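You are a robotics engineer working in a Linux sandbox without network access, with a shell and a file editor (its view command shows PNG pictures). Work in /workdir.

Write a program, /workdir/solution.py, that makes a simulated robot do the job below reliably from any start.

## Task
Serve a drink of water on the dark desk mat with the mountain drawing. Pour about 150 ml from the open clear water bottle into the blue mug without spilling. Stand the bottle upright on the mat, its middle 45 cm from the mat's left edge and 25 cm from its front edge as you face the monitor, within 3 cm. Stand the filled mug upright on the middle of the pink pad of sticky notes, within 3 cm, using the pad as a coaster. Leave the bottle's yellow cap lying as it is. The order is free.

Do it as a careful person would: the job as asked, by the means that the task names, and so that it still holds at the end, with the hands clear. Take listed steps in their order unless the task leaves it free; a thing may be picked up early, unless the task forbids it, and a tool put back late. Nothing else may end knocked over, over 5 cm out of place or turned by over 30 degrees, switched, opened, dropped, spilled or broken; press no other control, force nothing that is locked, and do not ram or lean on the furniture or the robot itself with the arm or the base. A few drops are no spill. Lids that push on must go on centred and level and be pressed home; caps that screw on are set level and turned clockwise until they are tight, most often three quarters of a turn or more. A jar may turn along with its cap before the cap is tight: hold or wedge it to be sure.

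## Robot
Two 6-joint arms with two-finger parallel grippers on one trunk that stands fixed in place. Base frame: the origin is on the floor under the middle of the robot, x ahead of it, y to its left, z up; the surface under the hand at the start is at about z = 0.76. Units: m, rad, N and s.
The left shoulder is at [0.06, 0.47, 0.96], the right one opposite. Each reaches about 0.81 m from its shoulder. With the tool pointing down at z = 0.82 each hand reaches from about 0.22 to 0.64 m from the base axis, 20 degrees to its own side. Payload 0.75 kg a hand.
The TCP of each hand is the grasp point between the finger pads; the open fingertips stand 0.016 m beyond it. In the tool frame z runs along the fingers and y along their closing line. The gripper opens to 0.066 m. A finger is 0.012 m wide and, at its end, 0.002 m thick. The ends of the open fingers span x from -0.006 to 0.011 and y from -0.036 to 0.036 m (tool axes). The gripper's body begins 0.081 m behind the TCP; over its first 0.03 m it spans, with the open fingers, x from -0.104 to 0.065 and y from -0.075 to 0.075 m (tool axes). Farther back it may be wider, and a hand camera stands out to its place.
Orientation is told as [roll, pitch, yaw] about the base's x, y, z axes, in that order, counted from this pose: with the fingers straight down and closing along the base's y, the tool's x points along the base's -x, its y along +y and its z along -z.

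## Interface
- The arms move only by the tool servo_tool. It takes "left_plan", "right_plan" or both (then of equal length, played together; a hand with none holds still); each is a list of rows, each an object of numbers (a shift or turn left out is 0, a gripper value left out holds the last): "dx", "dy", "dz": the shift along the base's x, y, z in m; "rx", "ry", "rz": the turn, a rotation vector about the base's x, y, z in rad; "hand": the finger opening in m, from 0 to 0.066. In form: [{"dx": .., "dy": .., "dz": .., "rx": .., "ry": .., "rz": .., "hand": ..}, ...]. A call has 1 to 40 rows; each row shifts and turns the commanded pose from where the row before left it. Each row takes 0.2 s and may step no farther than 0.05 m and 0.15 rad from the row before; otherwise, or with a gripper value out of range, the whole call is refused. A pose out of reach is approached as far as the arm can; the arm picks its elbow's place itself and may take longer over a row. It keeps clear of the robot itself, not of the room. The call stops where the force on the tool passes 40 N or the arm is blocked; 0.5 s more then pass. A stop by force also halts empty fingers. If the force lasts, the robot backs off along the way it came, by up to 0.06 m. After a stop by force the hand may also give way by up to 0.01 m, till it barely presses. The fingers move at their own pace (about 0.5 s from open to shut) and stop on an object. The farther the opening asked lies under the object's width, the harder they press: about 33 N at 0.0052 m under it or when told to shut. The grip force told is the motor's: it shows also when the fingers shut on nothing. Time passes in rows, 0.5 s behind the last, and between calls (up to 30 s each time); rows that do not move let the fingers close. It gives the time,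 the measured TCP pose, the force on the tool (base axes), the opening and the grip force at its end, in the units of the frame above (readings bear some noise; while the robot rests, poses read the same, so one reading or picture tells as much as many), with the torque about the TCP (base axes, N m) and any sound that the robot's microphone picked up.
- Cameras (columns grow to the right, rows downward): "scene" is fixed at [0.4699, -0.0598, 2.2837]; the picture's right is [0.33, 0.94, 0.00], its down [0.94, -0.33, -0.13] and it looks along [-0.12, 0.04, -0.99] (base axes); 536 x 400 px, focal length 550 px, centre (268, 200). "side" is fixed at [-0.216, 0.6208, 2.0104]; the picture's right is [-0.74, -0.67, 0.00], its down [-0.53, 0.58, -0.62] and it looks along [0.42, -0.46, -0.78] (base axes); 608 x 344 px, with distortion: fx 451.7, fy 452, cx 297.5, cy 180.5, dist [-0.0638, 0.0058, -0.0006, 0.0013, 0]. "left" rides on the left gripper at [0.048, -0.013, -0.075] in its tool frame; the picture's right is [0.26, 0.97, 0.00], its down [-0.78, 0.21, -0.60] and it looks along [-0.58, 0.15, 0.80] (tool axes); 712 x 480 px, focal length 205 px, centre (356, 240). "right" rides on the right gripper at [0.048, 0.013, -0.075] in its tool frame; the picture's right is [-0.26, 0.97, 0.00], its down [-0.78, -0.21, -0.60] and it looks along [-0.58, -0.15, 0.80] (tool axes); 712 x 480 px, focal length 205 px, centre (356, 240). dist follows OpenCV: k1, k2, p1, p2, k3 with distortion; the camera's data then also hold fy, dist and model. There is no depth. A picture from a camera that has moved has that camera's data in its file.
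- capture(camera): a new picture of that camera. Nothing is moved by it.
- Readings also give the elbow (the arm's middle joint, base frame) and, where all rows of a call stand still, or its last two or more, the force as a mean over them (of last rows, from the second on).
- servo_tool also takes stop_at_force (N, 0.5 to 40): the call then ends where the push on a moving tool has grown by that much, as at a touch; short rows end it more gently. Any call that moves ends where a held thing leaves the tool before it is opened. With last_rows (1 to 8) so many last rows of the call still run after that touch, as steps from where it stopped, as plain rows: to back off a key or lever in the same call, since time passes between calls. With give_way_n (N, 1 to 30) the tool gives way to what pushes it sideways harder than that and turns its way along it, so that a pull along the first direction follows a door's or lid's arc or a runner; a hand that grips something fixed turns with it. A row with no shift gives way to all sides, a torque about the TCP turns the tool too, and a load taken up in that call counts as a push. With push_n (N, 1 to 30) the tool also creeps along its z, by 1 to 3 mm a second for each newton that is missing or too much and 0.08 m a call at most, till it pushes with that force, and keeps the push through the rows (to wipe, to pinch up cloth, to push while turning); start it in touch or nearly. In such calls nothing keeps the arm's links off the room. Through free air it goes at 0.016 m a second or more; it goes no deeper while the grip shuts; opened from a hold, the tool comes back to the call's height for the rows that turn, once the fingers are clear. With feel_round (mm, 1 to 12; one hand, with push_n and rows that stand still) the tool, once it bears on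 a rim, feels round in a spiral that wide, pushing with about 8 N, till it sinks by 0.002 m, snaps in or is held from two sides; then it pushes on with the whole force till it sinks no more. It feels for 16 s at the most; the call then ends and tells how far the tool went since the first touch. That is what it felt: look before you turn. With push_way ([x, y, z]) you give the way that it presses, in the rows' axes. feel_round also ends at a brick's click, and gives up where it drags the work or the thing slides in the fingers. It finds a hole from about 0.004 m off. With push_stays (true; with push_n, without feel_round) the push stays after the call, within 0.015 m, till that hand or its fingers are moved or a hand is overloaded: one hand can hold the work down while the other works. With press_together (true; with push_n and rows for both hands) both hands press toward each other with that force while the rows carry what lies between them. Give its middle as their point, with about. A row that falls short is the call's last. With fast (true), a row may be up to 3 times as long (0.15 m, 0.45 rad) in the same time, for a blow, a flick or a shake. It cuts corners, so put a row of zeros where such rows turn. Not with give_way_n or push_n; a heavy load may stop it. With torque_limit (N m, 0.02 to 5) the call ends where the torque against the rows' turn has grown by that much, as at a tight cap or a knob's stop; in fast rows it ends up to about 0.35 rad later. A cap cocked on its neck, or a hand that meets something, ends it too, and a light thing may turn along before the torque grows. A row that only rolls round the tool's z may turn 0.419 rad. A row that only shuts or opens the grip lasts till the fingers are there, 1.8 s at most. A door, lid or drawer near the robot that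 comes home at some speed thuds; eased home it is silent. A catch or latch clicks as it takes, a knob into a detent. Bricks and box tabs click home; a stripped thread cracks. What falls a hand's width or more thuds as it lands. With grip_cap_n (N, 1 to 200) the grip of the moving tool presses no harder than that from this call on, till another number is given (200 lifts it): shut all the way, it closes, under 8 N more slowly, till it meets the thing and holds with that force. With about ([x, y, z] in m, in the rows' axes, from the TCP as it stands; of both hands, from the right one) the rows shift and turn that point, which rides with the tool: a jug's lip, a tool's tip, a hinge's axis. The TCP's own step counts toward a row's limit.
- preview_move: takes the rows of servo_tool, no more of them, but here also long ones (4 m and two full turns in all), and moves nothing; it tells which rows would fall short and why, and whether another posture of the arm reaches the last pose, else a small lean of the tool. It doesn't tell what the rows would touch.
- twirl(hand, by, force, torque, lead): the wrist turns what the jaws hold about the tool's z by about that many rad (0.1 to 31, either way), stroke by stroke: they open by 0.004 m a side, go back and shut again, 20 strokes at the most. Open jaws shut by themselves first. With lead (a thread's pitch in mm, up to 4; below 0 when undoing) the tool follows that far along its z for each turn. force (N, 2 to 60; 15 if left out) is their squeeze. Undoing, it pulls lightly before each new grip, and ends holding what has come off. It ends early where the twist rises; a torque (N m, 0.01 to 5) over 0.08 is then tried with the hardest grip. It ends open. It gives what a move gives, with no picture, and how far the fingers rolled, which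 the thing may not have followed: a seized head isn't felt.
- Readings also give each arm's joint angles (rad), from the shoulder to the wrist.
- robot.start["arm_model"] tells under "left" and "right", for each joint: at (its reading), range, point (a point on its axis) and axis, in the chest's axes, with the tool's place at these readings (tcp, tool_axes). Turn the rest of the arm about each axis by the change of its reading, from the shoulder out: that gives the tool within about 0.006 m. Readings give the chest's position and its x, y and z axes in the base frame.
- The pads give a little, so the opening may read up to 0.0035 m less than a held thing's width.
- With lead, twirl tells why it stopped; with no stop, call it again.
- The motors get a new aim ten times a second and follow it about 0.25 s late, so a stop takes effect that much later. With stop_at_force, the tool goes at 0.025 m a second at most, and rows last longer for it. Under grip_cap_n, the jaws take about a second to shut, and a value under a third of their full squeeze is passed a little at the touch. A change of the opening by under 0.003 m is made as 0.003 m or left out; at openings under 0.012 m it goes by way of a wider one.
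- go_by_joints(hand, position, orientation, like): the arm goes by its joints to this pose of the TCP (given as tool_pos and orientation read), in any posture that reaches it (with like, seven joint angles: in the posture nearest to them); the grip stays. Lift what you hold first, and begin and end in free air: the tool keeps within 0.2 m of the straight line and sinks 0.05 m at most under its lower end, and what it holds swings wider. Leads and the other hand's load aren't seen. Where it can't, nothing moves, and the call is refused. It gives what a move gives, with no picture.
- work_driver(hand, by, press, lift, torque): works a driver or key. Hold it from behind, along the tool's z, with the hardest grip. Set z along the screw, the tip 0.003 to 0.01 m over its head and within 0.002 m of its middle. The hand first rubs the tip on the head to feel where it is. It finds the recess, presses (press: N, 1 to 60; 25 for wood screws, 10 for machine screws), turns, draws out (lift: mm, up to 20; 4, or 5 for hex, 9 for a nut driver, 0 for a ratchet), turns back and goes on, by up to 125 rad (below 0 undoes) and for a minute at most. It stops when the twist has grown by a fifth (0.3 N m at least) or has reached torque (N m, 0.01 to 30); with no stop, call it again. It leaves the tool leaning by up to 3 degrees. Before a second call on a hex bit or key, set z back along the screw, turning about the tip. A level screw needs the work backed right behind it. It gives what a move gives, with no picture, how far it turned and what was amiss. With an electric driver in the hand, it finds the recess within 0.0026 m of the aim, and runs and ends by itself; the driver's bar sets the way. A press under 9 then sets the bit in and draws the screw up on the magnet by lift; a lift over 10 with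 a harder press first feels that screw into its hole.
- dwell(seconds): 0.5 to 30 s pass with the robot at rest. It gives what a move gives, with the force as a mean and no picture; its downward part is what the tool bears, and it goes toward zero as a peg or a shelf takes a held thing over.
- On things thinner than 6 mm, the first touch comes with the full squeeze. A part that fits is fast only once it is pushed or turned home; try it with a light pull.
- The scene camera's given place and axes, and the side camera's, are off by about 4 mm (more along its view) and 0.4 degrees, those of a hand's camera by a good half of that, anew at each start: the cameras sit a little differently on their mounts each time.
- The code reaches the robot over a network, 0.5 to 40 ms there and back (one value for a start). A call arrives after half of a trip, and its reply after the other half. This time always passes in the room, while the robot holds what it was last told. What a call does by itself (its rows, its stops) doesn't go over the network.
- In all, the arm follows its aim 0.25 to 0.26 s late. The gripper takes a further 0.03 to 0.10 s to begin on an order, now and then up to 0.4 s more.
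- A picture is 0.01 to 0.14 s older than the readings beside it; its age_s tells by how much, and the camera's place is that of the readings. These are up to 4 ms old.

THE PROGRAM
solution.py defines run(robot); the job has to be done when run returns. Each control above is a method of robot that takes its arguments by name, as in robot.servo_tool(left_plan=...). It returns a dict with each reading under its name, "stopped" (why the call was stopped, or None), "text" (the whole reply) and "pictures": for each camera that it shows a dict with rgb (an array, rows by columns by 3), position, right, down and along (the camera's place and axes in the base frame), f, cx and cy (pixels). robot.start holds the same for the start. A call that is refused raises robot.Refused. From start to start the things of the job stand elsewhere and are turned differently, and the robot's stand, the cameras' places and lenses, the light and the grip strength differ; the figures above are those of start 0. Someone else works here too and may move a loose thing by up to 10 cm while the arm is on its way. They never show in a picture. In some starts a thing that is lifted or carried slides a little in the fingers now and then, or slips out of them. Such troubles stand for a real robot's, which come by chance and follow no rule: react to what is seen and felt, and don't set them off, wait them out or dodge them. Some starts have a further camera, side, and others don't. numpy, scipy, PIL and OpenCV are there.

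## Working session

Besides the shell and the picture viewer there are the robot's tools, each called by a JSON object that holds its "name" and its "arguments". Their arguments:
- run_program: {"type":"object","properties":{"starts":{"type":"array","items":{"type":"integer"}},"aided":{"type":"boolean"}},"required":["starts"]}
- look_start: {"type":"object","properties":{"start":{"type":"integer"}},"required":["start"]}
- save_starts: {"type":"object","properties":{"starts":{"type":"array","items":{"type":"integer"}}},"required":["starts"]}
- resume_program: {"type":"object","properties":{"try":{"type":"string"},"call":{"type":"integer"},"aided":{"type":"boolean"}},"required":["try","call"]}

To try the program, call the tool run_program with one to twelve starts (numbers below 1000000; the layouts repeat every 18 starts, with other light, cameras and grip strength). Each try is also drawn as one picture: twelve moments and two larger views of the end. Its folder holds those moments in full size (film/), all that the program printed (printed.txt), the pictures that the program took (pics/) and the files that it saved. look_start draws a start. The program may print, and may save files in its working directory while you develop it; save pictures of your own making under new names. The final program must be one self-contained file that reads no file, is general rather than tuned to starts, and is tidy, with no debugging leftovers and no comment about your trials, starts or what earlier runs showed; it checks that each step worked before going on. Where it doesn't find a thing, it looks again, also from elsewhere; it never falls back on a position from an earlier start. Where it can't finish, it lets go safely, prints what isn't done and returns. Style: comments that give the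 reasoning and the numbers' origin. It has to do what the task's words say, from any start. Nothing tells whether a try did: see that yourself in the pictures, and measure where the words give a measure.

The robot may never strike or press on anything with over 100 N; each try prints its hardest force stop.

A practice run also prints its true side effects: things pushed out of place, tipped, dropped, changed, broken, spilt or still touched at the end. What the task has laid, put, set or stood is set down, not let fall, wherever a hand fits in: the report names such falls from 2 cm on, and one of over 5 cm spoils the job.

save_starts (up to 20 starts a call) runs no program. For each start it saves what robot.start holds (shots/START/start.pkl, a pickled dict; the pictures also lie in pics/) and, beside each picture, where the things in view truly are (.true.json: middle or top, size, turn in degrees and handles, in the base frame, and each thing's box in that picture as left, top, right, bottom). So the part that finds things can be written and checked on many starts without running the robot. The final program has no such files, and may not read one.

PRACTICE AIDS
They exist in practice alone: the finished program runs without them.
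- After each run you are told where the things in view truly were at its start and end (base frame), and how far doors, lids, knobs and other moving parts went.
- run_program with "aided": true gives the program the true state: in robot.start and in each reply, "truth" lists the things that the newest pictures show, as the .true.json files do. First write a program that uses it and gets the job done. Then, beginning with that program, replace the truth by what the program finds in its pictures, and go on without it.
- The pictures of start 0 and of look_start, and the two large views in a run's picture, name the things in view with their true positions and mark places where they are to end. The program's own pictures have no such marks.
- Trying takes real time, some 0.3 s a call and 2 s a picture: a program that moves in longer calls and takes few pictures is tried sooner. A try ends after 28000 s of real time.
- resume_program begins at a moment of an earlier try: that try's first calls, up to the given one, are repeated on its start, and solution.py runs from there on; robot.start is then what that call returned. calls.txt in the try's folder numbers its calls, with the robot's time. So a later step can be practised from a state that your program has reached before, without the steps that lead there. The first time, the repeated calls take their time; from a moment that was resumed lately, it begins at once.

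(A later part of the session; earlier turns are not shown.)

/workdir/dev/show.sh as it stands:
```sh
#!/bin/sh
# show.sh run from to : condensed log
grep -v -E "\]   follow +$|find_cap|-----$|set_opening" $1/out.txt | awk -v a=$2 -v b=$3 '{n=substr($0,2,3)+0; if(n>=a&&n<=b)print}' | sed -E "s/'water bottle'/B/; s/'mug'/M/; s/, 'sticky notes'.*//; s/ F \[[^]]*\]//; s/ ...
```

{"name": "run_program", "arguments": {"starts": [1,2,4,6,9,10,12,16], "aided": true}}

```text
start 1: the program ran to its end; ended at 132 s after 151 calls; force stops 0; side effects: none; picture: runs/007_start1/film.png
truly, at the start (base frame, m): water bottle middle [0.471, -0.089, 0.87], turned 41.0 degrees; mug middle [0.416, 0.06, 0.811], turned 90.0 degrees; desk mat top [0.37, -0.04, 0.763], turned -90.0 degrees; sticky notes middle [0.27, 0.002, 0.768], turned 152.0 degrees; amplifier volume knob middle [0.591, 0.232, 0.902], turned to 0.0 degrees (shut 0.0, open 270.0); desk mat middle [0.41, -0.055, 0.762], turned -90.0 degrees; amplifier valve middle [0.67, 0.196, 0.966], turned -90.0 degrees; lid middle [0.35, -0.28, 0.77], turned -90.0 degrees; headphone level knob middle [0.584, -0.266, 0.942], turned to 0.0 degrees (shut 0.0, open 270.0); remote control middle [0.628, 0.144, 0.826], turned -90.0 degrees; portable drive middle [0.682, 0.128, 0.895], turned -90.0 degrees; monitor screen middle [0.689, 0.03, 1.184], turned to -0.0 degrees (shut 0.0, open 14.0); valve amplifier middle [0.677, 0.258, 0.906], turned -90.0 degrees; organiser tray middle [0.647, 0.144, 0.825], turned -90.0 degrees; game controller middle [0.695, 0.008, 0.918], turned -84.0 degrees; remote control middle [0.628, -0.104, 0.826], turned -90.0 degrees
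truly, at the end (base frame, m): water bottle middle [0.452, -0.07, 0.87], turned 33.0 degrees; mug middle [0.277, 0.015, 0.821], turned 74.0 degrees; desk mat top [0.37, -0.04, 0.763], turned -90.0 degrees; sticky notes middle [0.27, 0.001, 0.768], turned 152.0 degrees; mini computer middle [0.686, -0.447, 0.961], turned -91.0 degrees; drive dock middle [0.686, -0.448, 0.894], turned -91.0 degrees; headphones middle [0.766, -0.608, 0.992], turned 4.0 degrees; headphone level knob middle [0.584, -0.266, 0.942], turned to 0.0 degrees (shut 0.0, open 270.0); speaker middle [0.728, -0.831, 1.058], turned -117.0 degrees; wireless charger middle [0.569, -0.362, 0.77], turned -89.0 degrees; watch puck middle [0.545, -0.326, 0.793], turned to 0.0 degrees (shut 0.0, open 88.0); lid middle [0.35, -0.28, 0.77], turned -90.0 degrees
truly, parts that move: amplifier volume knob turns from 0 (shut) to 270 (open) degrees: 0 at the start, 0 to 0 on the way, 0 at the end; headphone level knob turns from 0 (shut) to 270 (open) degrees: 0 at the start, 0 to 0 on the way, 0 at the end; monitor screen turns from 0 (shut) to 14 (open) degrees: -0 at the start, -0 to -0 on the way, -0 at the end; computer power button slides from 0 (shut) to 2 (open) mm: -0 at the start, -0 to -0 on the way, -0 at the end; amplifier gain switch turns from 0 (shut) to 34 (open) degrees: -0 at the start, -0 to -0 on the way, -0 at the end; screen standby button slides from 0 (shut) to 2 (open) mm: -0 at the start, -0 to -0 on the way, -0 at the end; mute button slides from 0 (shut) to 2 (open) mm: -0 at the start, -0 to -0 on the way, -0 at the end; play key slides from 0 (shut) to 3 (open) mm: -0 at the start, -0 to -0 on the way, -0 at the end
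[138] The mug holds 149 ml.
[151] Done: the drink is served.
bottle-goal [ -8.  -13.6   0. ] mug-pad [ 2.  -3.9 10. ]

start 2: the program ran to its end; ended at 132 s after 144 calls; force stops 0; side effects: none; picture: runs/007_start2/film.png
truly, at the start (base frame, m): water bottle middle [0.472, -0.081, 0.87], turned 12.0 degrees; mug middle [0.469, 0.087, 0.811], turned 90.0 degrees; desk mat top [0.42, 0.01, 0.763], turned -90.0 degrees; sticky notes middle [0.357, 0.04, 0.768], turned -163.0 degrees; lid middle [0.4, -0.23, 0.77], turned -90.0 degrees; headphone level knob middle [0.634, -0.216, 0.942], turned to 0.0 degrees (shut 0.0, open 270.0); desk mat middle [0.461, -0.004, 0.762], turned -90.0 degrees; input button middle [0.642, -0.216, 0.898], slid to -0.0 (shut 0.0, open 0.002); computer power button middle [0.639, -0.335, 0.979], slid to -0.0 (shut 0.0, open 0.002); amplifier volume knob middle [0.641, 0.282, 0.902], turned to 0.0 degrees (shut 0.0, open 270.0); watch puck middle [0.595, -0.276, 0.793], turned to 0.0 degrees (shut 0.0, open 88.0); headphone amplifier middle [0.72, -0.186, 0.94], turned -90.0 degrees; audio converter middle [0.721, -0.183, 0.897], turned -90.0 degrees; amplifier valve middle [0.72, 0.246, 0.966], turned -90.0 degrees; remote control middle [0.678, -0.054, 0.826], turned -90.0 degrees; wireless charger middle [0.619, -0.312, 0.77], turned -89.0 degrees
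truly, at the end (base frame, m): water bottle middle [0.512, -0.005, 0.87], turned 64.0 degrees; mug middle [0.373, 0.044, 0.821], turned 87.0 degrees; desk mat top [0.42, 0.01, 0.763], turned -90.0 degrees; sticky notes middle [0.358, 0.039, 0.768], turned -163.0 degrees; speaker middle [0.778, -0.781, 1.058], turned -117.0 degrees; mini computer middle [0.736, -0.397, 0.961], turned -91.0 degrees
truly, parts that move: headphone level knob turns from 0 (shut) to 270 (open) degrees: 0 at the start, 0 to 0 on the way, 0 at the end; input button slides from 0 (shut) to 2 (open) mm: -0 at the start, -0 to -0 on the way, -0 at the end; computer power button slides from 0 (shut) to 2 (open) mm: -0 at the start, -0 to -0 on the way, -0 at the end; amplifier volume knob turns from 0 (shut) to 270 (open) degrees: 0 at the start, 0 to 0 on the way, 0 at the end; watch puck turns from 0 (shut) to 88 (open) degrees: 0 at the start, 0 to 0 on the way, 0 at the end; screen standby button slides from 0 (shut) to 2 (open) mm: -0 at the start, -0 to -0 on the way, -0 at the end; mute button slides from 0 (shut) to 2 (open) mm: -0 at the start, -0 to -0 on the way, -0 at the end; previous track key slides from 0 (shut) to 3 (open) mm: -0 at the start, -0 to -0 on the way, -0 at the end
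[130] The mug holds 151 ml.
[144] Done: the drink is served.
bottle-goal [2.  2.3 0. ] mug-pad [ 14.5 -13.3  10. ]

start 4: the program ran to its end; ended at 229 s after 263 calls; force stops 1, the hardest at 40 N; side effects: none; picture: runs/007_start4/film.png
truly, at the start (base frame, m): water bottle middle [0.331, -0.184, 0.87], turned 122.0 degrees; mug middle [0.396, 0.203, 0.811], turned 90.0 degrees; desk mat top [0.37, -0.04, 0.763], turned -90.0 degrees; sticky notes middle [0.347, -0.081, 0.768], turned -83.0 degrees; amplifier volume knob middle [0.591, 0.232, 0.902], turned to 0.0 degrees (shut 0.0, open 270.0); amplifier valve middle [0.67, 0.196, 0.966], turned -90.0 degrees; desk mat middle [0.411, -0.054, 0.762], turned -90.0 degrees; lid middle [0.35, -0.28, 0.77], turned -90.0 degrees; headphone level knob middle [0.584, -0.266, 0.942], turned to 0.0 degrees (shut 0.0, open 270.0); remote control middle [0.628, 0.144, 0.826], turned -90.0 degrees; portable drive middle [0.682, 0.129, 0.895], turned -90.0 degrees; valve amplifier middle [0.677, 0.258, 0.906], turned -90.0 degrees; organiser tray middle [0.646, 0.144, 0.825], turned -90.0 degrees; monitor screen middle [0.689, 0.03, 1.184], turned to -0.0 degrees (shut 0.0, open 14.0); game controller middle [0.695, 0.008, 0.918], turned -84.0 degrees
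truly, at the end (base frame, m): water bottle middle [0.463, -0.057, 0.87], turned 91.0 degrees; mug middle [0.364, -0.062, 0.821], turned 96.0 degrees; desk mat top [0.37, -0.04, 0.763], turned -90.0 degrees; sticky notes middle [0.348, -0.082, 0.768], turned -82.0 degrees; mini computer middle [0.686, -0.447, 0.961], turned -91.0 degrees; drive dock middle [0.686, -0.448, 0.894], turned -91.0 degrees; headphones middle [0.766, -0.608, 0.992], turned 4.0 degrees; headphone level knob middle [0.584, -0.266, 0.942], turned to 0.0 degrees (shut 0.0, open 270.0); speaker middle [0.728, -0.831, 1.058], turned -117.0 degrees; wireless charger middle [0.569, -0.362, 0.77], turned -89.0 degrees; watch puck middle [0.545, -0.326, 0.793], turned to 0.0 degrees (shut 0.0, open 88.0); headphone charging cradle middle [0.766, -0.608, 0.884], turned -90.0 degrees; lid middle [0.35, -0.28, 0.77], turned -90.0 degrees
truly, parts that move: amplifier volume knob turns from 0 (shut) to 270 (open) degrees: 0 at the start, 0 to 0 on the way, 0 at the end; headphone level knob turns from 0 (shut) to 270 (open) degrees: 0 at the start, 0 to 0 on the way, 0 at the end; monitor screen turns from 0 (shut) to 14 (open) degrees: -0 at the start, -0 to -0 on the way, -0 at the end; computer power button slides from 0 (shut) to 2 (open) mm: -0 at the start, -0 to -0 on the way, -0 at the end; laptop lid turns from 0 (shut) to 125 (open) degrees: 0 at the start, 0 to 0 on the way, 0 at the end; amplifier gain switch turns from 0 (shut) to 34 (open) degrees: -0 at the start, -0 to -0 on the way, -0 at the end; amplifier power switch turns from 0 (shut) to 34 (open) degrees: -0 at the start, -0 to -0 on the way, -0 at the end; screen standby button slides from 0 (shut) to 2 (open) mm: -0 at the start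, -0 to -0 on the way, -0 at the end
[75] Setback: the right arm was stopped: stopped in row 1 (right hand): the force on the tool passed its limit at 40 N (the readings are from after the stop); the commanded pose is now the measured one.
[216] The mug holds 145 ml.
[263] Done: the drink is served.
bottle-goal [2.  0.1 0. ] mug-pad [17.8  0.1 10. ]

start 6: the program ran to its end; ended at 151 s after 168 calls; force stops 0; side effects: none; picture: runs/007_start6/film.png
truly, at the start (base frame, m): water bottle middle [0.477, -0.164, 0.87], turned 119.0 degrees; mug middle [0.405, 0.204, 0.811], turned 90.0 degrees; desk mat top [0.37, -0.04, 0.763], turned -90.0 degrees; sticky notes middle [0.255, -0.085, 0.768], turned -20.0 degrees; amplifier volume knob middle [0.591, 0.232, 0.902], turned to 0.0 degrees (shut 0.0, open 270.0); headphone level knob middle [0.584, -0.266, 0.942], turned to 0.0 degrees (shut 0.0, open 270.0); lid middle [0.35, -0.28, 0.77], turned -90.0 degrees; amplifier valve middle [0.67, 0.196, 0.966], turned -90.0 degrees; desk mat middle [0.41, -0.055, 0.762], turned -90.0 degrees; input button middle [0.591, -0.266, 0.898], slid to -0.0 (shut 0.0, open 0.002); valve amplifier middle [0.677, 0.258, 0.906], turned -90.0 degrees; computer power button middle [0.589, -0.385, 0.979], slid to -0.0 (shut 0.0, open 0.002); remote control middle [0.628, 0.144, 0.826], turned -90.0 degrees; portable drive middle [0.682, 0.128, 0.895], turned -90.0 degrees; headphone amplifier middle [0.67, -0.237, 0.94], turned -90.0 degrees; organiser tray middle [0.647, 0.144, 0.825], turned -90.0 degrees
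truly, at the end (base frame, m): water bottle middle [0.461, -0.059, 0.87], turned 148.0 degrees; mug middle [0.257, -0.072, 0.821], turned 94.0 degrees; desk mat top [0.37, -0.04, 0.763], turned -90.0 degrees; sticky notes middle [0.255, -0.085, 0.768], turned -20.0 degrees; mini computer middle [0.686, -0.447, 0.961], turned -91.0 degrees; drive dock middle [0.686, -0.448, 0.894], turned -91.0 degrees; media keypad middle [0.636, -0.499, 0.768], turned -89.0 degrees; headphone level knob middle [0.584, -0.266, 0.942], turned to 0.0 degrees (shut 0.0, open 270.0); headphones middle [0.766, -0.608, 0.992], turned 4.0 degrees; wireless charger middle [0.569, -0.362, 0.77], turned -89.0 degrees; watch puck middle [0.545, -0.326, 0.793], turned to 0.0 degrees (shut 0.0, open 88.0); lid middle [0.35, -0.28, 0.77], turned -90.0 degrees; speaker middle [0.728, -0.831, 1.058], turned -117.0 degrees; headphone charging cradle middle [0.766, -0.608, 0.884], turned -90.0 degrees
truly, parts that move: amplifier volume knob turns from 0 (shut) to 270 (open) degrees: 0 at the start, 0 to 0 on the way, 0 at the end; headphone level knob turns from 0 (shut) to 270 (open) degrees: 0 at the start, 0 to 0 on the way, 0 at the end; input button slides from 0 (shut) to 2 (open) mm: -0 at the start, -0 to -0 on the way, -0 at the end; computer power button slides from 0 (shut) to 2 (open) mm: -0 at the start, -0 to -0 on the way, -0 at the end; watch puck turns from 0 (shut) to 88 (open) degrees: 0 at the start, 0 to 0 on the way, 0 at the end; monitor screen turns from 0 (shut) to 14 (open) degrees: -0 at the start, -0 to -0 on the way, -0 at the end; laptop lid turns from 0 (shut) to 125 (open) degrees: 0 at the start, 0 to 0 on the way, 0 at the end; monitor turntable turns from 0 (shut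) to 6 (open) degrees: 0 at the start, 0 to 0 on the way, 0 at the end
[14] Setback: the mug is not where it was.
[153] The mug holds 151 ml.
[168] Done: the drink is served.
bottle-goal [-2.  -1.6  0. ] mug-pad [ 1.7 -4.4 10. ]

start 9: the program ran to its end; ended at 171 s after 184 calls; force stops 0; side effects: none; picture: runs/007_start9/film.png
truly, at the start (base frame, m): water bottle middle [0.409, -0.174, 0.87], turned -158.0 degrees; mug middle [0.495, 0.073, 0.811], turned 90.0 degrees; desk mat top [0.37, -0.09, 0.763], turned -90.0 degrees; sticky notes middle [0.247, -0.191, 0.768], turned 95.0 degrees; headphone level knob middle [0.584, -0.316, 0.942], turned to 0.0 degrees (shut 0.0, open 270.0); amplifier volume knob middle [0.591, 0.182, 0.902], turned to 0.0 degrees (shut 0.0, open 270.0); lid middle [0.35, -0.33, 0.77], turned -90.0 degrees; desk mat middle [0.41, -0.105, 0.762], turned -90.0 degrees; amplifier valve middle [0.67, 0.146, 0.966], turned -90.0 degrees; remote control middle [0.628, 0.094, 0.826], turned -90.0 degrees; headphone amplifier middle [0.67, -0.287, 0.94], turned -90.0 degrees; portable drive middle [0.682, 0.078, 0.895], turned -90.0 degrees; monitor screen middle [0.689, -0.02, 1.184], turned to -0.0 degrees (shut 0.0, open 14.0); organiser tray middle [0.647, 0.094, 0.825], turned -90.0 degrees
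truly, at the end (base frame, m): water bottle middle [0.447, -0.109, 0.87], turned -132.0 degrees; mug middle [0.252, -0.178, 0.821], turned 82.0 degrees; desk mat top [0.37, -0.09, 0.763], turned -90.0 degrees; sticky notes middle [0.247, -0.191, 0.768], turned 96.0 degrees; computer power button middle [0.589, -0.435, 0.979], slid to -0.0 (shut 0.0, open 0.002); lid middle [0.35, -0.33, 0.77], turned -90.0 degrees; headphone level knob middle [0.584, -0.316, 0.942], turned to 0.0 degrees (shut 0.0, open 270.0); watch puck middle [0.545, -0.376, 0.793], turned to 0.0 degrees (shut 0.0, open 88.0); wireless charger middle [0.569, -0.412, 0.77], turned -89.0 degrees
truly, parts that move: headphone level knob turns from 0 (shut) to 270 (open) degrees: 0 at the start, 0 to 0 on the way, 0 at the end; amplifier volume knob turns from 0 (shut) to 270 (open) degrees: 0 at the start, 0 to 0 on the way, 0 at the end; monitor screen turns from 0 (shut) to 14 (open) degrees: -0 at the start, -0 to -0 on the way, -0 at the end; watch puck turns from 0 (shut) to 88 (open) degrees: 0 at the start, 0 to 0 on the way, 0 at the end; computer power button slides from 0 (shut) to 2 (open) mm: -0 at the start, -0 to -0 on the way, -0 at the end; amplifier power switch turns from 0 (shut) to 34 (open) degrees: -0 at the start, -0 to -0 on the way, -0 at the end; monitor turntable turns from 0 (shut) to 6 (open) degrees: 0 at the start, 0 to 0 on the way, 0 at the end; headphone amplifier power switch turns from 0 (shut) to 34 (open) degrees: -0 at the start, -0 to -0 on the way, -0 at the end
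[139] The mug holds 151 ml.
[184] Done: the drink is served.
bottle-goal [-12.   -4.1   0. ] mug-pad [ 0. -5. 10.]

start 10: the program ran to its end; ended at 169 s after 187 calls; force stops 0; side effects: none; picture: runs/007_start10/film.png
truly, at the start (base frame, m): water bottle middle [0.484, -0.207, 0.87], turned 168.0 degrees; mug middle [0.302, 0.194, 0.811], turned 90.0 degrees; desk mat top [0.37, -0.04, 0.763], turned -90.0 degrees; sticky notes middle [0.362, -0.093, 0.768], turned 34.0 degrees; headphone level knob middle [0.584, -0.266, 0.942], turned to 0.0 degrees (shut 0.0, open 270.0); lid middle [0.35, -0.28, 0.77], turned -90.0 degrees; amplifier volume knob middle [0.591, 0.232, 0.902], turned to 0.0 degrees (shut 0.0, open 270.0); input button middle [0.591, -0.266, 0.898], slid to -0.0 (shut 0.0, open 0.002); desk mat middle [0.41, -0.055, 0.762], turned -90.0 degrees; amplifier valve middle [0.67, 0.196, 0.966], turned -90.0 degrees; headphone amplifier middle [0.67, -0.237, 0.94], turned -90.0 degrees; remote control middle [0.628, 0.144, 0.826], turned -90.0 degrees; watch puck middle [0.545, -0.326, 0.793], turned to 0.0 degrees (shut 0.0, open 88.0); audio converter middle [0.671, -0.233, 0.897], turned -90.0 degrees; portable drive middle [0.682, 0.128, 0.895], turned -90.0 degrees; remote control middle [0.628, -0.104, 0.826], turned -90.0 degrees
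truly, at the end (base frame, m): water bottle middle [0.451, -0.07, 0.87], turned -173.0 degrees; mug middle [0.367, -0.082, 0.821], turned 72.0 degrees; desk mat top [0.37, -0.04, 0.763], turned -90.0 degrees; sticky notes middle [0.362, -0.093, 0.768], turned 34.0 degrees; lid middle [0.35, -0.28, 0.77], turned -90.0 degrees
truly, parts that move: headphone level knob turns from 0 (shut) to 270 (open) degrees: 0 at the start, 0 to 0 on the way, 0 at the end; amplifier volume knob turns from 0 (shut) to 270 (open) degrees: 0 at the start, 0 to 0 on the way, 0 at the end; input button slides from 0 (shut) to 2 (open) mm: -0 at the start, -0 to -0 on the way, -0 at the end; watch puck turns from 0 (shut) to 88 (open) degrees: 0 at the start, 0 to 0 on the way, 0 at the end; monitor screen turns from 0 (shut) to 14 (open) degrees: -0 at the start, -0 to -0 on the way, -0 at the end; computer power button slides from 0 (shut) to 2 (open) mm: -0 at the start, -0 to -0 on the way, -0 at the end; amplifier power switch turns from 0 (shut) to 34 (open) degrees: -0 at the start, -0 to -0 on the way, -0 at the end; amplifier gain switch turns from 0 (shut) to 34 (open) degrees: -0 at the start, -0 to -0 on the way, -0 at the end
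[45] The mug now stands at [ 0.4 -0.1].
[141] The mug holds 149 ml.
[187] Done: the drink is served.
bottle-goal [-12.  -15.8   0. ] mug-pad [-1.6 -6.9 10. ]

start 12: the program ran to its end; ended at 137 s after 156 calls; force stops 0; side effects: none; picture: runs/007_start12/film.png
truly, at the start (base frame, m): water bottle middle [0.306, -0.158, 0.87], turned -89.0 degrees; mug middle [0.352, 0.213, 0.811], turned 90.0 degrees; desk mat top [0.37, -0.04, 0.763], turned -90.0 degrees; sticky notes middle [0.307, -0.066, 0.768], turned 15.0 degrees; desk mat middle [0.41, -0.054, 0.762], turned -90.0 degrees; headphone level knob middle [0.584, -0.266, 0.942], turned to 0.0 degrees (shut 0.0, open 270.0); lid middle [0.35, -0.28, 0.77], turned -90.0 degrees; amplifier volume knob middle [0.591, 0.232, 0.902], turned to 0.0 degrees (shut 0.0, open 270.0); amplifier valve middle [0.67, 0.196, 0.966], turned -90.0 degrees; monitor screen middle [0.689, 0.03, 1.184], turned to -0.0 degrees (shut 0.0, open 14.0); remote control middle [0.628, -0.104, 0.826], turned -90.0 degrees; headphone amplifier middle [0.67, -0.236, 0.94], turned -90.0 degrees
truly, at the end (base frame, m): water bottle middle [0.461, -0.056, 0.87], turned -97.0 degrees; mug middle [0.306, -0.056, 0.821], turned 85.0 degrees; desk mat top [0.37, -0.04, 0.763], turned -90.0 degrees; sticky notes middle [0.307, -0.066, 0.768], turned 15.0 degrees; mini computer middle [0.686, -0.447, 0.961], turned -91.0 degrees; drive dock middle [0.686, -0.448, 0.894], turned -91.0 degrees; previous track key middle [0.628, -0.475, 0.785], slid to -0.0 (shut 0.0, open 0.003); headphones middle [0.766, -0.608, 0.992], turned 4.0 degrees; media keypad middle [0.636, -0.499, 0.768], turned -89.0 degrees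; headphone level knob middle [0.584, -0.266, 0.942], turned to 0.0 degrees (shut 0.0, open 270.0); speaker middle [0.728, -0.831, 1.058], turned -117.0 degrees; wireless charger middle [0.569, -0.362, 0.77], turned -89.0 degrees; watch puck middle [0.545, -0.326, 0.793], turned to 0.0 degrees (shut 0.0, open 88.0); input button middle [0.592, -0.266, 0.898], slid to -0.0 (shut 0.0, open 0.002); headphone gain switch middle [0.585, -0.237, 0.94], turned to -0.0 degrees (shut 0.0, open 34.0); lid middle [0.35, -0.28, 0.77], turned -90.0 degrees
truly, parts that move: headphone level knob turns from 0 (shut) to 270 (open) degrees: 0 at the start, 0 to 0 on the way, 0 at the end; amplifier volume knob turns from 0 (shut) to 270 (open) degrees: 0 at the start, 0 to 0 on the way, 0 at the end; monitor screen turns from 0 (shut) to 14 (open) degrees: -0 at the start, -0 to -0 on the way, -0 at the end; computer power button slides from 0 (shut) to 2 (open) mm: -0 at the start, -0 to -0 on the way, -0 at the end; amplifier gain switch turns from 0 (shut) to 34 (open) degrees: -0 at the start, -0 to -0 on the way, -0 at the end; amplifier power switch turns from 0 (shut) to 34 (open) degrees: -0 at the start, -0 to -0 on the way, -0 at the end; screen standby button slides from 0 (shut) to 2 (open) mm: -0 at the start, -0 to -0 on the way, -0 at the end; watch puck turns from 0 (shut) to 88 (open) degrees: 0 at the start, 0 to 0 on the way, 0 at the end
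[110] The mug holds 149 ml.
[156] Done: the drink is served.
bottle-goal [-0.  2.  0.] mug-pad [-2.8 -8.8 10. ]

start 16: the program ran to its end; ended at 301 s after 263 calls; force stops 0; side effects: none; picture: runs/007_start16/film.png
truly, at the start (base frame, m): water bottle middle [0.412, -0.289, 0.87], turned -51.0 degrees; mug middle [0.423, 0.046, 0.811], turned 90.0 degrees; desk mat top [0.37, -0.19, 0.763], turned -90.0 degrees; sticky notes middle [0.293, -0.225, 0.768], turned 174.0 degrees; headphone level knob middle [0.584, -0.416, 0.942], turned to 0.0 degrees (shut 0.0, open 270.0); computer power button middle [0.589, -0.535, 0.979], slid to -0.0 (shut 0.0, open 0.002); input button middle [0.591, -0.416, 0.898], slid to -0.0 (shut 0.0, open 0.002); headphone amplifier middle [0.67, -0.387, 0.94], turned -90.0 degrees; lid middle [0.35, -0.43, 0.77], turned -90.0 degrees; audio converter middle [0.671, -0.383, 0.897], turned -90.0 degrees; watch puck middle [0.545, -0.476, 0.793], turned to 0.0 degrees (shut 0.0, open 88.0); amplifier volume knob middle [0.591, 0.082, 0.902], turned to 0.0 degrees (shut 0.0, open 270.0); wireless charger middle [0.569, -0.512, 0.77], turned -89.0 degrees; remote control middle [0.628, -0.254, 0.826], turned -90.0 degrees; mini computer middle [0.686, -0.597, 0.961], turned -91.0 degrees; desk mat middle [0.41, -0.205, 0.762], turned -90.0 degrees
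truly, at the end (base frame, m): water bottle middle [0.46, -0.204, 0.87], turned -120.0 degrees; mug middle [0.423, 0.046, 0.811], turned 90.0 degrees; desk mat top [0.37, -0.19, 0.763], turned -90.0 degrees; sticky notes middle [0.293, -0.225, 0.768], turned 174.0 degrees; lid middle [0.35, -0.43, 0.77], turned -90.0 degrees; computer power button middle [0.589, -0.535, 0.979], slid to -0.0 (shut 0.0, open 0.002); headphone level knob middle [0.584, -0.416, 0.942], turned to 0.0 degrees (shut 0.0, open 270.0); watch puck middle [0.545, -0.476, 0.793], turned to 0.0 degrees (shut 0.0, open 88.0); wireless charger middle [0.569, -0.512, 0.77], turned -89.0 degrees
truly, parts that move: headphone level knob turns from 0 (shut) to 270 (open) degrees: 0 at the start, 0 to 0 on the way, 0 at the end; computer power button slides from 0 (shut) to 2 (open) mm: -0 at the start, -0 to -0 on the way, -0 at the end; input button slides from 0 (shut) to 2 (open) mm: -0 at the start, -0 to -0 on the way, -0 at the end; watch puck turns from 0 (shut) to 88 (open) degrees: 0 at the start, 0 to 0 on the way, 0 at the end; amplifier volume knob turns from 0 (shut) to 270 (open) degrees: 0 at the start, 0 to 0 on the way, 0 at the end; laptop lid turns from 0 (shut) to 125 (open) degrees: 0 at the start, 0 to 0 on the way, 0 at the end; screen standby button slides from 0 (shut) to 2 (open) mm: -0 at the start, -0 to -0 on the way, -0 at the end; headphone amplifier power switch turns from 0 (shut) to 34 (open) degrees: -0 at the start, -0 to -0 on the way, -0 at the end
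[27] Setback: the bottle is not where it was.
[132] The mug holds 145 ml.
[190] Setback: the mug is not where it was.
[200] Setback: the mug is not where it was.
[208] Setback: the mug is not where it was.
[215] Setback: the mug is not where it was.
[222] Setback: the mug is not where it was.
[231] Setback: the mug is not where it was.
[241] Setback: the mug is not where it was.
[252] Setback: the mug is not where it was.
[260] Setback: the mug is not where it was.
[263] Not done: stand the mug on the pad
bottle-goal [0.  0.5 0. ] mug-pad [131.3 253.1   0. ]
```

```bash
cd /workdir; cat /tmp/m_bottle.txt /tmp/m_pad.txt | cut -c1-250 | grep -v "OK  " ; grep -c "OK  " /tmp/m_bottle.txt /tmp/m_pad.txt; grep -h "^\[.*wall" runs/007*/out.txt; dev/show.sh runs/007_start4 58 85 | grep -v -E "find_pad|find_mug|find_bottle" | cut -c1-150
```

```text
       ## moved pad to [ 0.408 -0.188] at 14 | The pad now stands at [ 0.408 -0.188]. | The mug holds 152 ml. | Setback: there is no room for the next step. | Setback: there is no room for the next step. | Setback: there is no room for the next step.
8 BAD lm rb ml 152 fill 399 t 143 calls 83 pics 76 gap (0.013, 'right@110') jm 0.33 cpu 22
/tmp/m_bottle.txt:18
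/tmp/m_pad.txt:17
[151  131.7] wall 454.2570765018463 cpu 17.858361293 {'wall_servo_tool': 340, 'wall_capture': 86, 'wall_go_by_joints': 3}
[187  168.8] wall 538.7146725654602 cpu 21.924132311 {'wall_servo_tool': 403, 'wall_capture': 101, 'wall_go_by_joints': 6}
[156  137.3] wall 448.23145842552185 cpu 17.733421269 {'wall_servo_tool': 337, 'wall_capture': 84, 'wall_go_by_joints': 3}
[263  300.5] wall 633.3239922523499 cpu 44.859601486 {'wall_servo_tool': 454, 'wall_capture': 122, 'wall_go_by_joints': 5}
[144  132.2] wall 451.98014855384827 cpu 17.029380169 {'wall_servo_tool': 332, 'wall_capture': 90, 'wall_go_by_joints': 3}
[263  228.8] wall 631.9204137325287 cpu 26.53591178 {'wall_servo_tool': 452, 'wall_capture': 145, 'wall_go_by_joints': 2}
[168  151.3] wall 483.6937327384949 cpu 18.525834406 {'wall_servo_tool': 356, 'wall_capture': 101, 'wall_go_by_joints': 2}
[184  171.2] wall 524.9567813873291 cpu 20.297735529 {'wall_servo_tool': 388, 'wall_capture': 101, 'wall_go_by_joints': 7}
[ 58 58.2] follow load [533.6 5.8 837.4] tilt 71.7 
[ 58 58.2] move right to [492.1 81.7 871. ] err(tool) [0.8 0.5 0.6] rot [ 0. 0.1 -0.2] w 0.0562 sl [ 2. 17. 6. 5. 4. 2.] 
[ 59 58.2] truth {B: ([467, 96, 873], 72), M: ([396, 203, 811], 0)
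[ 59 58.2] fit_rim [400.8 179.3 763. ] q 0.93 
[ 59 58.2] fit_ring foot [534.1 4.9 836.3] d [ 0.4 -0.9 -1.1] dtilt [0. 0. 0.] q 0.50 
[ 59 58.2] water_in_mug None 
[ 60 59.3] follow load [534.5 4.5 838.3] tilt 73.3 
[ 60 59.3] move right to [492.3 81.7 873. ] err(tool) [1.8 3.4 0.2] rot [-0.3 -0.2 -0.3] w 0.0562 sl [ 2. 17. 6. 5. 4. 2.] 
[ 61 59.3] truth {B: ([466, 96, 872], 74), M: ([396, 203, 811], 0)
[ 61 59.3] fit_rim [400.8 179.3 763. ] q 0.91 
[ 61 59.3] fit_ring foot [535.1 2.9 837.1] d [ 0.6 -1.6 -1.2] dtilt [-0. -0. 0.] q 0.49 
[ 61 59.3] water_in_mug None 
[ 62 60.1] follow load [535.3 3.9 842.9] tilt 74.3 
[ 62 60.1] move right to [492.3 82.2 875.1] err(tool) [1.1 1.9 0.7] rot [-0.4 0.1 0.1] w 0.0562 sl [ 2. 17. 5. 4. 4. 2.] 
[ 63 60.1] truth {B: ([467, 97, 875], 75), M: ([396, 203, 811], 0)
[ 63 60.1] fit_rim [400.8 179.3 763. ] q 0.90 
[ 63 60.1] fit_ring foot [535.6 3.2 842.3] d [ 0.3 -0.7 -0.6] dtilt [ 0. -0. 0.] q 0.48 
[ 63 60.1] water_in_mug None 
[ 64 61] follow load [535.9 4.6 850.5] tilt 75.8 
[ 64 61] move right to [492.4 82.2 876.8] err(tool) [-1.3 -1.6 0.9] rot [0.2 0. 0.3] w 0.0562 sl [ 2. 17. 5. 6. 4. 2.] 
[ 65 61] truth {B: ([467, 98, 880], 76), M: ([396, 203, 811], 0)
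[ 65 61] fit_rim [400.8 179.3 763. ] q 0.91 
[ 65 61] fit_ring foot [535.8 4.2 850.3] d [-0.2 -0.4 -0.2] dtilt [0. 0. 0.] q 0.50 
[ 65 61] water_in_mug None 
[ 66 61.8] follow load [536. 4.3 852.8] tilt 77.4 
[ 66 61.8] move right to [492.6 82.2 879.2] err(tool) [-1.4 1. -0. ] rot [ 0.2 -0.4 0.1] w 0.0562 sl [ 2. 17. 6. 6. 4. 2.] 
[ 67 61.8] truth {B: ([465, 98, 880], 78), M: ([396, 203, 811], 0)
[ 67 61.8] fit_rim [400.8 179.2 763. ] q 0.89 
[ 67 61.8] fit_ring foot [535.7 3.9 852.1] d [-0.3 -0.4 -0.7] dtilt [0. 0. 0.] q 0.50 
[ 67 61.8] water_in_mug None 
[ 68 62.6] follow load [536.2 0.7 852.4] tilt 78.7 
[ 68 62.6] move right to [492.9 82.3 881. ] err(tool) [ 1.9 4.4 -0.3] rot [-0.4 0.1 -0.3] w 0.0562 sl [ 2. 17. 6. 6. 4. 2.] 
[ 69 62.6] truth {B: ([466, 96, 877], 79), M: ([396, 203, 811], 0)
[ 69 62.6] fit_rim [400.8 179.2 763. ] q 0.88 
[ 69 62.6] fit_ring foot [536. 0.2 851.8] d [-0.2 -0.5 -0.6] dtilt [ 0. 0. -0.] q 0.51 
[ 69 62.6] water_in_mug None 
[ 70 63.5] follow load [537.1 0.7 856.9] tilt 79.7 
[ 70 63.5] move right to [493. 82.4 882.8] err(tool) [1.5 3. 0.6] rot [-0.4 0.2 -0.3] w 0.0562 sl [ 2. 17. 5. 6. 4. 2.] 
[ 71 63.5] truth {B: ([467, 97, 880], 80), M: ([396, 203, 811], 0)
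[ 71 63.5] fit_rim [400.8 179.2 763. ] q 0.82 
[ 71 63.5] fit_ring foot [537. 0.5 856.8] d [-0.2 -0.2 -0.1] dtilt [ 0. 0. -0.] q 0.52 
[ 71 63.5] water_in_mug None 
[ 72 64.3] follow load [536.7 2.6 861.7] tilt 80.9 
[ 72 64.3] move right to [493.1 82.4 884.3] err(tool) [-1.2 2.1 -0. ] rot [ 0. -0.2 -0.4] w 0.0562 sl [ 2. 17. 5. 5. 4. 2.] 
[ 73 64.3] truth {B: ([465, 99, 883], 81), M: ([396, 203, 811], 0)
[ 73 64.3] fit_rim [400.9 179.2 763. ] q 0.88 
[ 73 64.3] fit_ring foot [536.1 2.5 861.5] d [-0.7 -0.1 -0.1] dtilt [-0. -0. -0.] q 0.51 
[ 73 64.3] water_in_mug None 
[ 74 65.4] TEXT ['stopped in row 1 (right hand): the force on the tool passed its limit at 40 N (the readings are from after the stop); the commanded 
[ 75 71.1] follow load [485.4 57.5 761.9] tilt 3.1 
[ 75 71.1] move right to [505.7 66.5 883.3] err(tool) [28.4 1. 5.3] rot [ 1.5 2.7 -1.1] w 0.0562 sl [ 2. 17. 5. 5. 4. 2.] 
[ 75 71.1] PRINT Setback: the right arm was stopped: stopped in row 1 (right hand): the force on the tool passed its limit at 40 N (the readings are f
[ 76 71.1] truth {B: ([488, 69, 871], 3), M: ([396, 203, 811], 0)
[ 76 71.1] fit_rim [400.1 180.7 763. ] q 0.67 
[ 77 71.1] truth {B: ([488, 69, 871], 3), M: ([396, 203, 811], 0)
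[ 77 71.1] fit_label foot [499.1 58.2 766.4] d [13.7 0.7 4.5] dtilt [ 0.1 -2. 0.1] q 0.59 
[ 77 71.1] fit_label foot [465.8 60.9 755.8] d [-19.3 3.9 5.9] dtilt [ 3. 9.6 -0.5] q 0.01 (0.3s)
[ 77 71.1] plan_route room [29.8 53.8] min 29.8 len 127.7 
[ 78 74.5] follow load [465.9 -56.3 798.6] tilt 1.4 
[ 78 74.5] move right to [472. -56. 876.5] err(tool) [-10.6 1.8 -1.3] rot [-0.5 -0.2 1.3] w 0.0562 sl [ 2. 17. 5. 5. 4. 2.] 
[ 79 75.8] follow load [467.7 -59.9 779. ] tilt 0.8 
[ 79 75.8] move right to [472. -56. 860.5] err(tool) [-6.6 -0.3 -2.5] rot [-0. -0.8 0.3] w 0.0562 sl [ 2. 17. 5. 5. 4. 2.] 
[ 80 76.5] follow load [466.6 -62.6 770.7] tilt 0.2 
[ 80 76.5] move right to [472. -56. 860.5] err(tool) [ 1.9 -0.8 -1.7] rot [-0. 0. -0.2] w 0.0562 sl [ 2. 17. 5. 5. 4. 2.] 
[ 81 77.3] follow load [465.9 -63.4 767. ] tilt 0.4 
[ 82 78] follow load [466.8 -62.6 764.6] tilt 0.3 
[ 83 78.8] follow load [467.7 -61.7 764.4] tilt 0.2 
[ 84 79.5] follow load [469. -60.4 764.3] tilt 0.7 
```

```bash
cd /workdir; dev/show.sh runs/007_start16 0 40 | grep -v -E "find_pad|find_mug|find_bottle|truth" | cut -c1-130;  dev/show.sh runs/007_start16 180 200 | grep -v -E "find_pad|find_bottle|truth" | cut -c1-130
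```

```text
[ 1 4] move left to [ 240. 550. 1060.] err(tool) [-1.8 -1.1 -7.8] rot [ 2. -0.2 0.2] w 0.0660 sl [ 2. 16. 7. 5. 5. 5.] 
[ 2 6.1] move right to [ 240. -550. 1060.] err(tool) [-0.8 0.4 -2.8] rot [-0.8 -0.7 -0.1] w 0.0660 sl [ 2. 16. 7. 5. 5. 5.] 
[ 3 6.1] find_mat [ 398.3 -208.4 763. ] -0.6 13.7 (0.3s)
[ 4 6.1] find_camera left [ 48. -14. -74.5] 
[ 4 6.1] locate span 8 [-9. -1.5 -2.9] [ 2.1 -1.8 -0.1] (0.7s)
[ 4 6.1] correct left offs [-1.7 0.2 0.5 2.6 0.8 -1.1] q [ 24.7 108.5 105.2 -1.3 94.8 54.8] 
[ 5 6.1] find_camera right [ 50. 12.6 -79.8] 
[ 5 6.1] locate span 8 [-10.6 -4.1 0.4] [ 0.7 -1.1 -0.4] (0.6s)
[ 5 6.1] correct right offs [-0.5 2.7 2.9 0.4 -1.5 -0.1] q [-24.8 109.6 106.9 1.1 92.6 -34.9] 
[ 6 6.1] fit_rim [413.5 24.7 763. ] q 0.70 
[ 6 6.1] find_handle 90.0 
[ 6 6.1] serve az 24.5 watch [426.8 61.2 954.9] [-90.5 60. 0. ]
[ 6 6.1] plan_route room [53.2 59. ] min 53.2 len 535.9 
[ 7 11.6] move left to [369.4 207.6 988.2] err(tool) [10.5 -0.8 3.4] rot [ 0.1 0.8 -0.4] w 0.0660 sl [ 2. 16. 7. 5. 5. 5.] 
[ 8 11.6] fit_rim [413.4 24.8 763. ] q 0.68 
[ 9 11.6] locate span 3 [ 0.3 -0.7 -0.9] [-0.1 -0.6 -0. ] (0.5s)
[ 9 11.6] correct left offs [-1.9 0.3 0.8 2.8 -0. -1. ] q [-31.8 78.7 95.9 -17.3 57.5 45.9] 
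[ 9 11.6] plan_route room [85.4 59. ] min 59.0 len 167.0 
[ 10 14.1] move left to [426.8 61.2 954.9] err(tool) [0.1 0.3 5. ] rot [ 0.2 0.3 -0.4] w 0.0660 sl [ 2. 16. 7. 5. 5. 5.] 
[ 11 14.1] locate span 3 [1. 2. 0.2] [ 0. -0.2 0.1] (0.5s)
[ 11 14.1] correct left offs [-1.6 0.5 1. 2.8 -0.2 -0.9] q [-38.4 50.8 64.5 -29.4 58.8 61.6] 
[ 11 14.1] fit_rim [412.1 23. 763. ] q 0.69 
[ 12 17.9] plan_route room [30.2 36.9] min 30.2 len 242.2 (0.7s)
[ 13 20.3] move right to [ 366.5 -546.5 1004. ] err(tool) [ 5.2 -0.6 2.6] rot [-0.3 0.5 0.9] w 0.0660 sl [ 2. 16. 7. 5. 5. 5.] 
[ 14 20.3] fit_rim [413.4 24.8 763. ] q 0.70 
[ 14 20.3] plan_route room [39.1 36.9] min 36.9 len 155.3 
[ 15 23.1] move right to [ 373.4 -425. 902. ] err(tool) [-0.7 1.2 -0.2] rot [-0. -0.8 0.2] w 0.0660 sl [ 2. 16. 7. 5. 5. 5.] 
[ 16 23.1] fit_rim [413.3 24.6 763. ] q 0.71 
[ 17 23.1] fit_label foot [ 407.6 -285.4 772.9] d [4.4 8. 9.9] dtilt [ 0. 0. -0.] q 0.27 (0.3s)
[ 17 23.1] fit_label foot [ 407.6 -285.4 772.9] d [4.4 8. 9.9] dtilt [-0. -0. 0.] q 0.27 (0.3s)
[ 17 23.1] correct right offs [-2.2 0.8 2.8 -0.9 -1.6 -2.1] q [ -27.6 54.6 116.5 -110.5 -82.9 27.2] 
[ 18 25.6] move right to [ 387.8 -361.6 856.5] err(tool) [ 1. 1.1 -0.6] rot [-0.2 0.3 0.2] w 0.0660 sl [ 2. 16. 7. 5. 5. 5.] 
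[ 19 25.6] fit_label foot [ 403.3 -297.5 761.6] d [ 0. -4.1 -1.4] dtilt [-0. 0. 0.] q 0.28 (0.3s)
[ 19 25.6] fit_label foot [ 403.3 -297.5 761.6] d [ 0.1 -4.1 -1.4] dtilt [ 0. 0. -0.] q 0.28 (0.3s)
[ 19 25.6] correct right offs [-1.4 1.1 3.1 -0.2 -1.3 -2. ] q [-13.5 48.7 117.9 -97.1 -75. 21.7] 
[ 20 27] move right to [ 391.1 -347. 853. ] err(tool) [ 0.1 -1. 0.5] rot [-0.3 0. -0. ] w 0.0660 sl [ 2. 16. 7. 5. 5. 5.] 
[ 21 27.9] move right to [ 394.4 -332.4 853. ] err(tool) [ 2.1 -0.5 -0.4] rot [ 0.3 0.2 -0.1] w 0.0660 sl [ 2. 16. 6. 5. 5. 5.] 
[ 22 27.9] fit_label foot [ 403.6 -295.4 762.7] d [ 0.4 -2. -0.3] dtilt [-0. 0. 0.] q 0.27 (0.3s)
[ 22 27.9] fit_label foot [ 403.7 -295.3 762.7] d [ 0.4 -2. -0.3] dtilt [ 0. -0. 0.] q 0.27 (0.3s)
[ 22 27.9] correct right offs [-1.1 1.2 3.3 0.2 -1.2 -2. ] q [ -8.5 47.3 117.4 -91.6 -73.3 20.4] 
[ 23 29.4] move right to [ 396.9 -321.7 853. ] err(tool) [-0.1 0.8 0.8] rot [-0. 0. 0.4] w 0.0660 sl [ 2. 16. 7. 5. 5. 3.] 
[ 24 30.3] move right to [ 399.1 -311.9 853. ] err(tool) [-0.3 0.5 -0.5] rot [ 0.1 -0. 0.2] w 0.0660 sl [ 2. 16. 7. 5. 5. 3.] 
[ 25 31.2] move right to [ 401.7 -300.2 853. ] err(tool) [ 2. -0.2 0.7] rot [-0.1 -0.2 0.2] w 0.0660 sl [ 2. 16. 7. 5. 5. 3.] 
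[ 26 32.1] move right to [ 404.4 -288.5 853. ] err(tool) [3.1 1. 0.3] rot [-0.4 0.2 0.7] w 0.0660 sl [ 2. 16. 7. 5. 5. 3.] 
[ 27 32.1] fit_label foot [ 404.2 -295.4 762.4] d [ 1. -2. -0.6] dtilt [-0. -0. 0.] q 0.19 (0.3s)
[ 27 32.1] fit_label foot [ 404.2 -295.4 762.4] d [ 1. -2. -0.6] dtilt [-0. -0. 0.] q 0.19 (0.3s)
[ 27 32.1] PRINT Setback: the bottle is not where it was.
[ 28 35] move right to [ 388. -357.1 850. ] err(tool) [-4.1 0.6 1.1] rot [-0.1 -0.3 -0.8] w 0.0660 sl [ 2. 16. 7. 5. 5. 3.] 
[ 28 35] plan_route room [23.8 35. ] min 23.8 len 328.6 
[ 29 38.5] move right to [ 370. -610. 1060.] err(tool) [-1.2 1.1 2.9] rot [ 0.3 0.5 -1.1] w 0.0660 sl [ 2. 16. 7. 5. 5. 3.] 
[ 29 38.5] plan_route room [57.5 59.1] min 57.5 len 535.5 
[ 30 42.6] move left to [ 240. 550. 1060.] err(tool) [-2. -2.4 -8.4] rot [-0.2 -0.7 0.8] w 0.0660 sl [ 2. 16. 7. 5. 5. 5.] 
[ 31 42.6] fit_rim [413.4 24.8 763. ] q 0.72 
[ 31 42.6] find_handle 87.0 
[ 31 42.6] serve az 24.5 watch [426.7 61.3 954.9] [-90.5 60. 0. ]
[ 31 42.6] plan_route room [57. 59.1] min 57.0 len 532.4 
[ 32 46.2] move left to [370.9 207. 989. ] err(tool) [3.1 1.1 1.5] rot [-0.1 0.3 -0.5] w 0.0660 sl [ 2. 16. 7. 5. 5. 5.] 
[ 33 46.2] fit_rim [413.3 24.5 763. ] q 0.72 
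[ 34 46.2] locate span 3 [-0.5 -1.5 0.4] [ 0.1 0.2 -0. ] (0.6s)
[ 34 46.2] correct left offs [-1.9 0.3 0.8 2.9 0. -1.2] q [-32. 78.2 94.4 -18.1 57.6 45.8] 
[ 34 46.2] plan_route room [85.6 59.1] min 59.1 len 160.4 
[ 35 48.8] move left to [426.7 61.3 954.9] err(tool) [ 2.8 -1.1 4.9] rot [ 0.3 0.1 -0.4] w 0.0660 sl [ 2. 16. 7. 5. 5. 5.] 
[ 36 48.8] locate span 3 [0.9 1.8 0. ] [-0. -0.2 0.2] (0.5s)
[ 36 48.8] correct left offs [-1.7 0.5 1.1 2.9 -0.2 -1. ] q [-38.2 51.2 65.6 -30. 58.3 62.4] 
[ 36 48.8] fit_rim [411.4 23.8 763. ] q 0.64 
[ 36 48.8] plan_route room [36.4 36.1] min 34.7 len 232.3 (0.7s)
[ 37 51.7] move right to [ 374. -557.6 1004.5] err(tool) [ 2.3 0.5 -0.8] rot [0.1 0.3 1.1] w 0.0660 sl [ 2. 16. 7. 5. 5. 3.] 
[ 38 51.7] fit_rim [413.3 24.8 763. ] q 0.70 
[ 38 51.7] plan_route room [39.1 36.1] min 36.1 len 153.2 
[ 39 54.5] move right to [ 366.2 -441.7 902. ] err(tool) [-1. 0.3 -1.5] rot [ 0.1 -1.1 0.4] w 0.0660 sl [ 2. 16. 7. 5. 5. 3.] 
[ 40 54.5] fit_rim [413.5 24.8 763. ] q 0.70 
[180 170.1] move right to [ 370. -610. 1060.] err(tool) [-0.2 0.3 1.2] rot [-0.2 -0.2 -0.7] w 0.0660 sl [ 1. 17. 6. 2. 5. 3.] 
[181 170.1] find_mug [413.3 24.6 763. ] q 0.90 
[181 170.1] fit_rim [413.3 24.7 763. ] q 0.69 
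[181 170.1] find_handle 90.0 
[181 170.1] carry_mug right pitch 62.0 side 1.0 az 69.5->77.4 to [ 282.1 -228.2 773. ] merit 17.6
[183 174.4] plan_route room [60.3 41.4] min 35.0 len 599.3 (0.6s)
[184 178.6] move right to [ 383.9 -126.9 961.7] err(tool) [ 8.1 -1.4 9.2] rot [-0.3 1.9 0.2] w 0.0300 sl [ 1. 17. 6. 2. 5. 3.] 
[185 178.6] find_mug [413.3 24.6 763. ] q 0.89 
[185 178.6] fit_rim [413.4 24.7 763. ] q 0.72 
[186 178.6] locate span 3 [5.3 3.2 1.6] [ 1.2 -2. -2.6] (0.3s)
[186 178.6] correct right offs [ 0.9 2.3 3.1 0.4 -2.6 1.4] q [ 43.6 63.7 81.6 3.2 54.3 -11.1] 
[186 178.6] plan_route room [30.5 41.4] min 30.5 len 153.6 
[187 180.9] move right to [447.7 11.8 931. ] err(tool) [2.1 1.1 4.6] rot [-0.2 -0. 0.4] w 0.0300 sl [ 1. 17. 6. 2. 5. 3.] 
[188 180.9] locate span 3 [-2.4 -4.8 -4. ] [ 0.1 -0.3 -0.1] 
[188 180.9] correct right offs [ 0.8 3.5 6. 0.6 -4.6 0.8] q [ 47.1 37.5 47. 12.1 56.6 -27.5] 
[188 180.9] find_mug [411.3 24.7 763. ] q 0.78 
[188 180.9] fit_rim [412.2 25.3 763. ] q 0.62 
[189 182.5] move right to [446.6 12.4 876. ] err(tool) [-1.2 0.1 -0.9] rot [ 0.2 -0.4 -0.2] w 0.0300 sl [ 1. 17. 6. 2. 5. 3.] 
[190 182.5] locate span 3 [-0.3 1.5 -0.8] [-0. 0. 0.1] 
[190 182.5] correct right offs [ 1. 3.2 5.7 0.5 -4.5 0.9] q [ 47.4 33.8 49.1 13. 50.7 -29.4] 
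[190 182.5] find_mug [389.3 20.7 763. ] q 0.76 
[190 182.5] fit_rim [386.5 19.7 763. ] q 0.42 
[190 182.5] PRINT Setback: the mug is not where it was.
[191 184.2] move right to [446.3 14.5 933. ] err(tool) [1.9 0.6 6.9] rot [-0.9 0.7 0. ] w 0.0300 sl [ 1. 17. 6. 2. 5. 3.] 
[191 184.2] plan_route room [39. 59.1] min 35.3 len 617.7 (0.6s)
[192 189.5] move right to [ 240. -550. 1060.] err(tool) [ -3.7 3.6 -20. ] rot [ 0.3 -1.2 -0.4] w 0.0300 sl [ 1. 17. 6. 2. 5. 3.] 
[193 189.5] find_mug [413.3 24.6 763. ] q 0.89 
[193 189.5] fit_rim [413.4 24.6 763. ] q 0.71 
[193 189.5] find_handle 87.0 
[193 189.5] carry_mug right pitch 62.0 side 1.0 az 69.5->77.4 to [ 282. -228.4 773. ] merit 17.6
[193 189.5] plan_route room [54.2 41.4] min 35.8 len 612.6 (0.6s)
[194 193.9] move right to [ 387.5 -134.7 972.5] err(tool) [ 8.5 -2.9 7.3] rot [0.9 0.8 0.3] w 0.0300 sl [ 1. 17. 6. 2. 5. 3.] 
[195 193.9] find_mug [413.3 24.6 763. ] q 0.89 
[195 193.9] fit_rim [413.2 24.7 763. ] q 0.70 
[196 193.9] locate span 3 [4.7 5.1 7.6] [-0.3 0.2 -0.4] (0.3s)
[196 193.9] correct right offs [ 1. 2.2 2.8 0.3 -2.2 1.5] q [43.7 65.2 80.8 1.1 57.2 -8.3] 
[196 193.9] plan_route room [32.8 41.4] min 32.8 len 163.3 
[197 196.1] move right to [447.8 11.7 931. ] err(tool) [2.3 1.1 3.8] rot [-0.6 0.2 0.1] w 0.0300 sl [ 1. 17. 6. 2. 5. 3.] 
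[198 196.1] locate span 3 [-2.6 -5.1 -5.5] [ 0.3 -0.5 -0.2] 
[198 196.1] correct right offs [ 0.9 3.6 6.3 0.5 -4.8 0.9] q [ 46.9 37.4 46.8 12.6 57. -28.2] 
[198 196.1] find_mug [411.4 24.6 763. ] q 0.80 
[198 196.1] fit_rim [411.9 25.5 763. ] q 0.61 
[199 197.6] move right to [446.3 12.6 876. ] err(tool) [-0. -0.5 -1.7] rot [ 0.1 -0.5 0. ] w 0.0300 sl [ 1. 17. 6. 2. 5. 3.] 
[200 197.6] locate span 3 [ 0.4 1.8 -0.2] [-0.1 0.1 0.1] 
[200 197.6] correct right offs [ 1. 3.2 5.5 0.4 -4.4 1. ] q [ 47.2 33.9 49.3 13.3 50.7 -29.5] 
[200 197.6] find_mug [389.4 20.6 763. ] q 0.80 
[200 197.6] fit_rim [387.6 19.5 763. ] q 0.38 
[200 197.6] PRINT Setback: the mug is not where it was.
```

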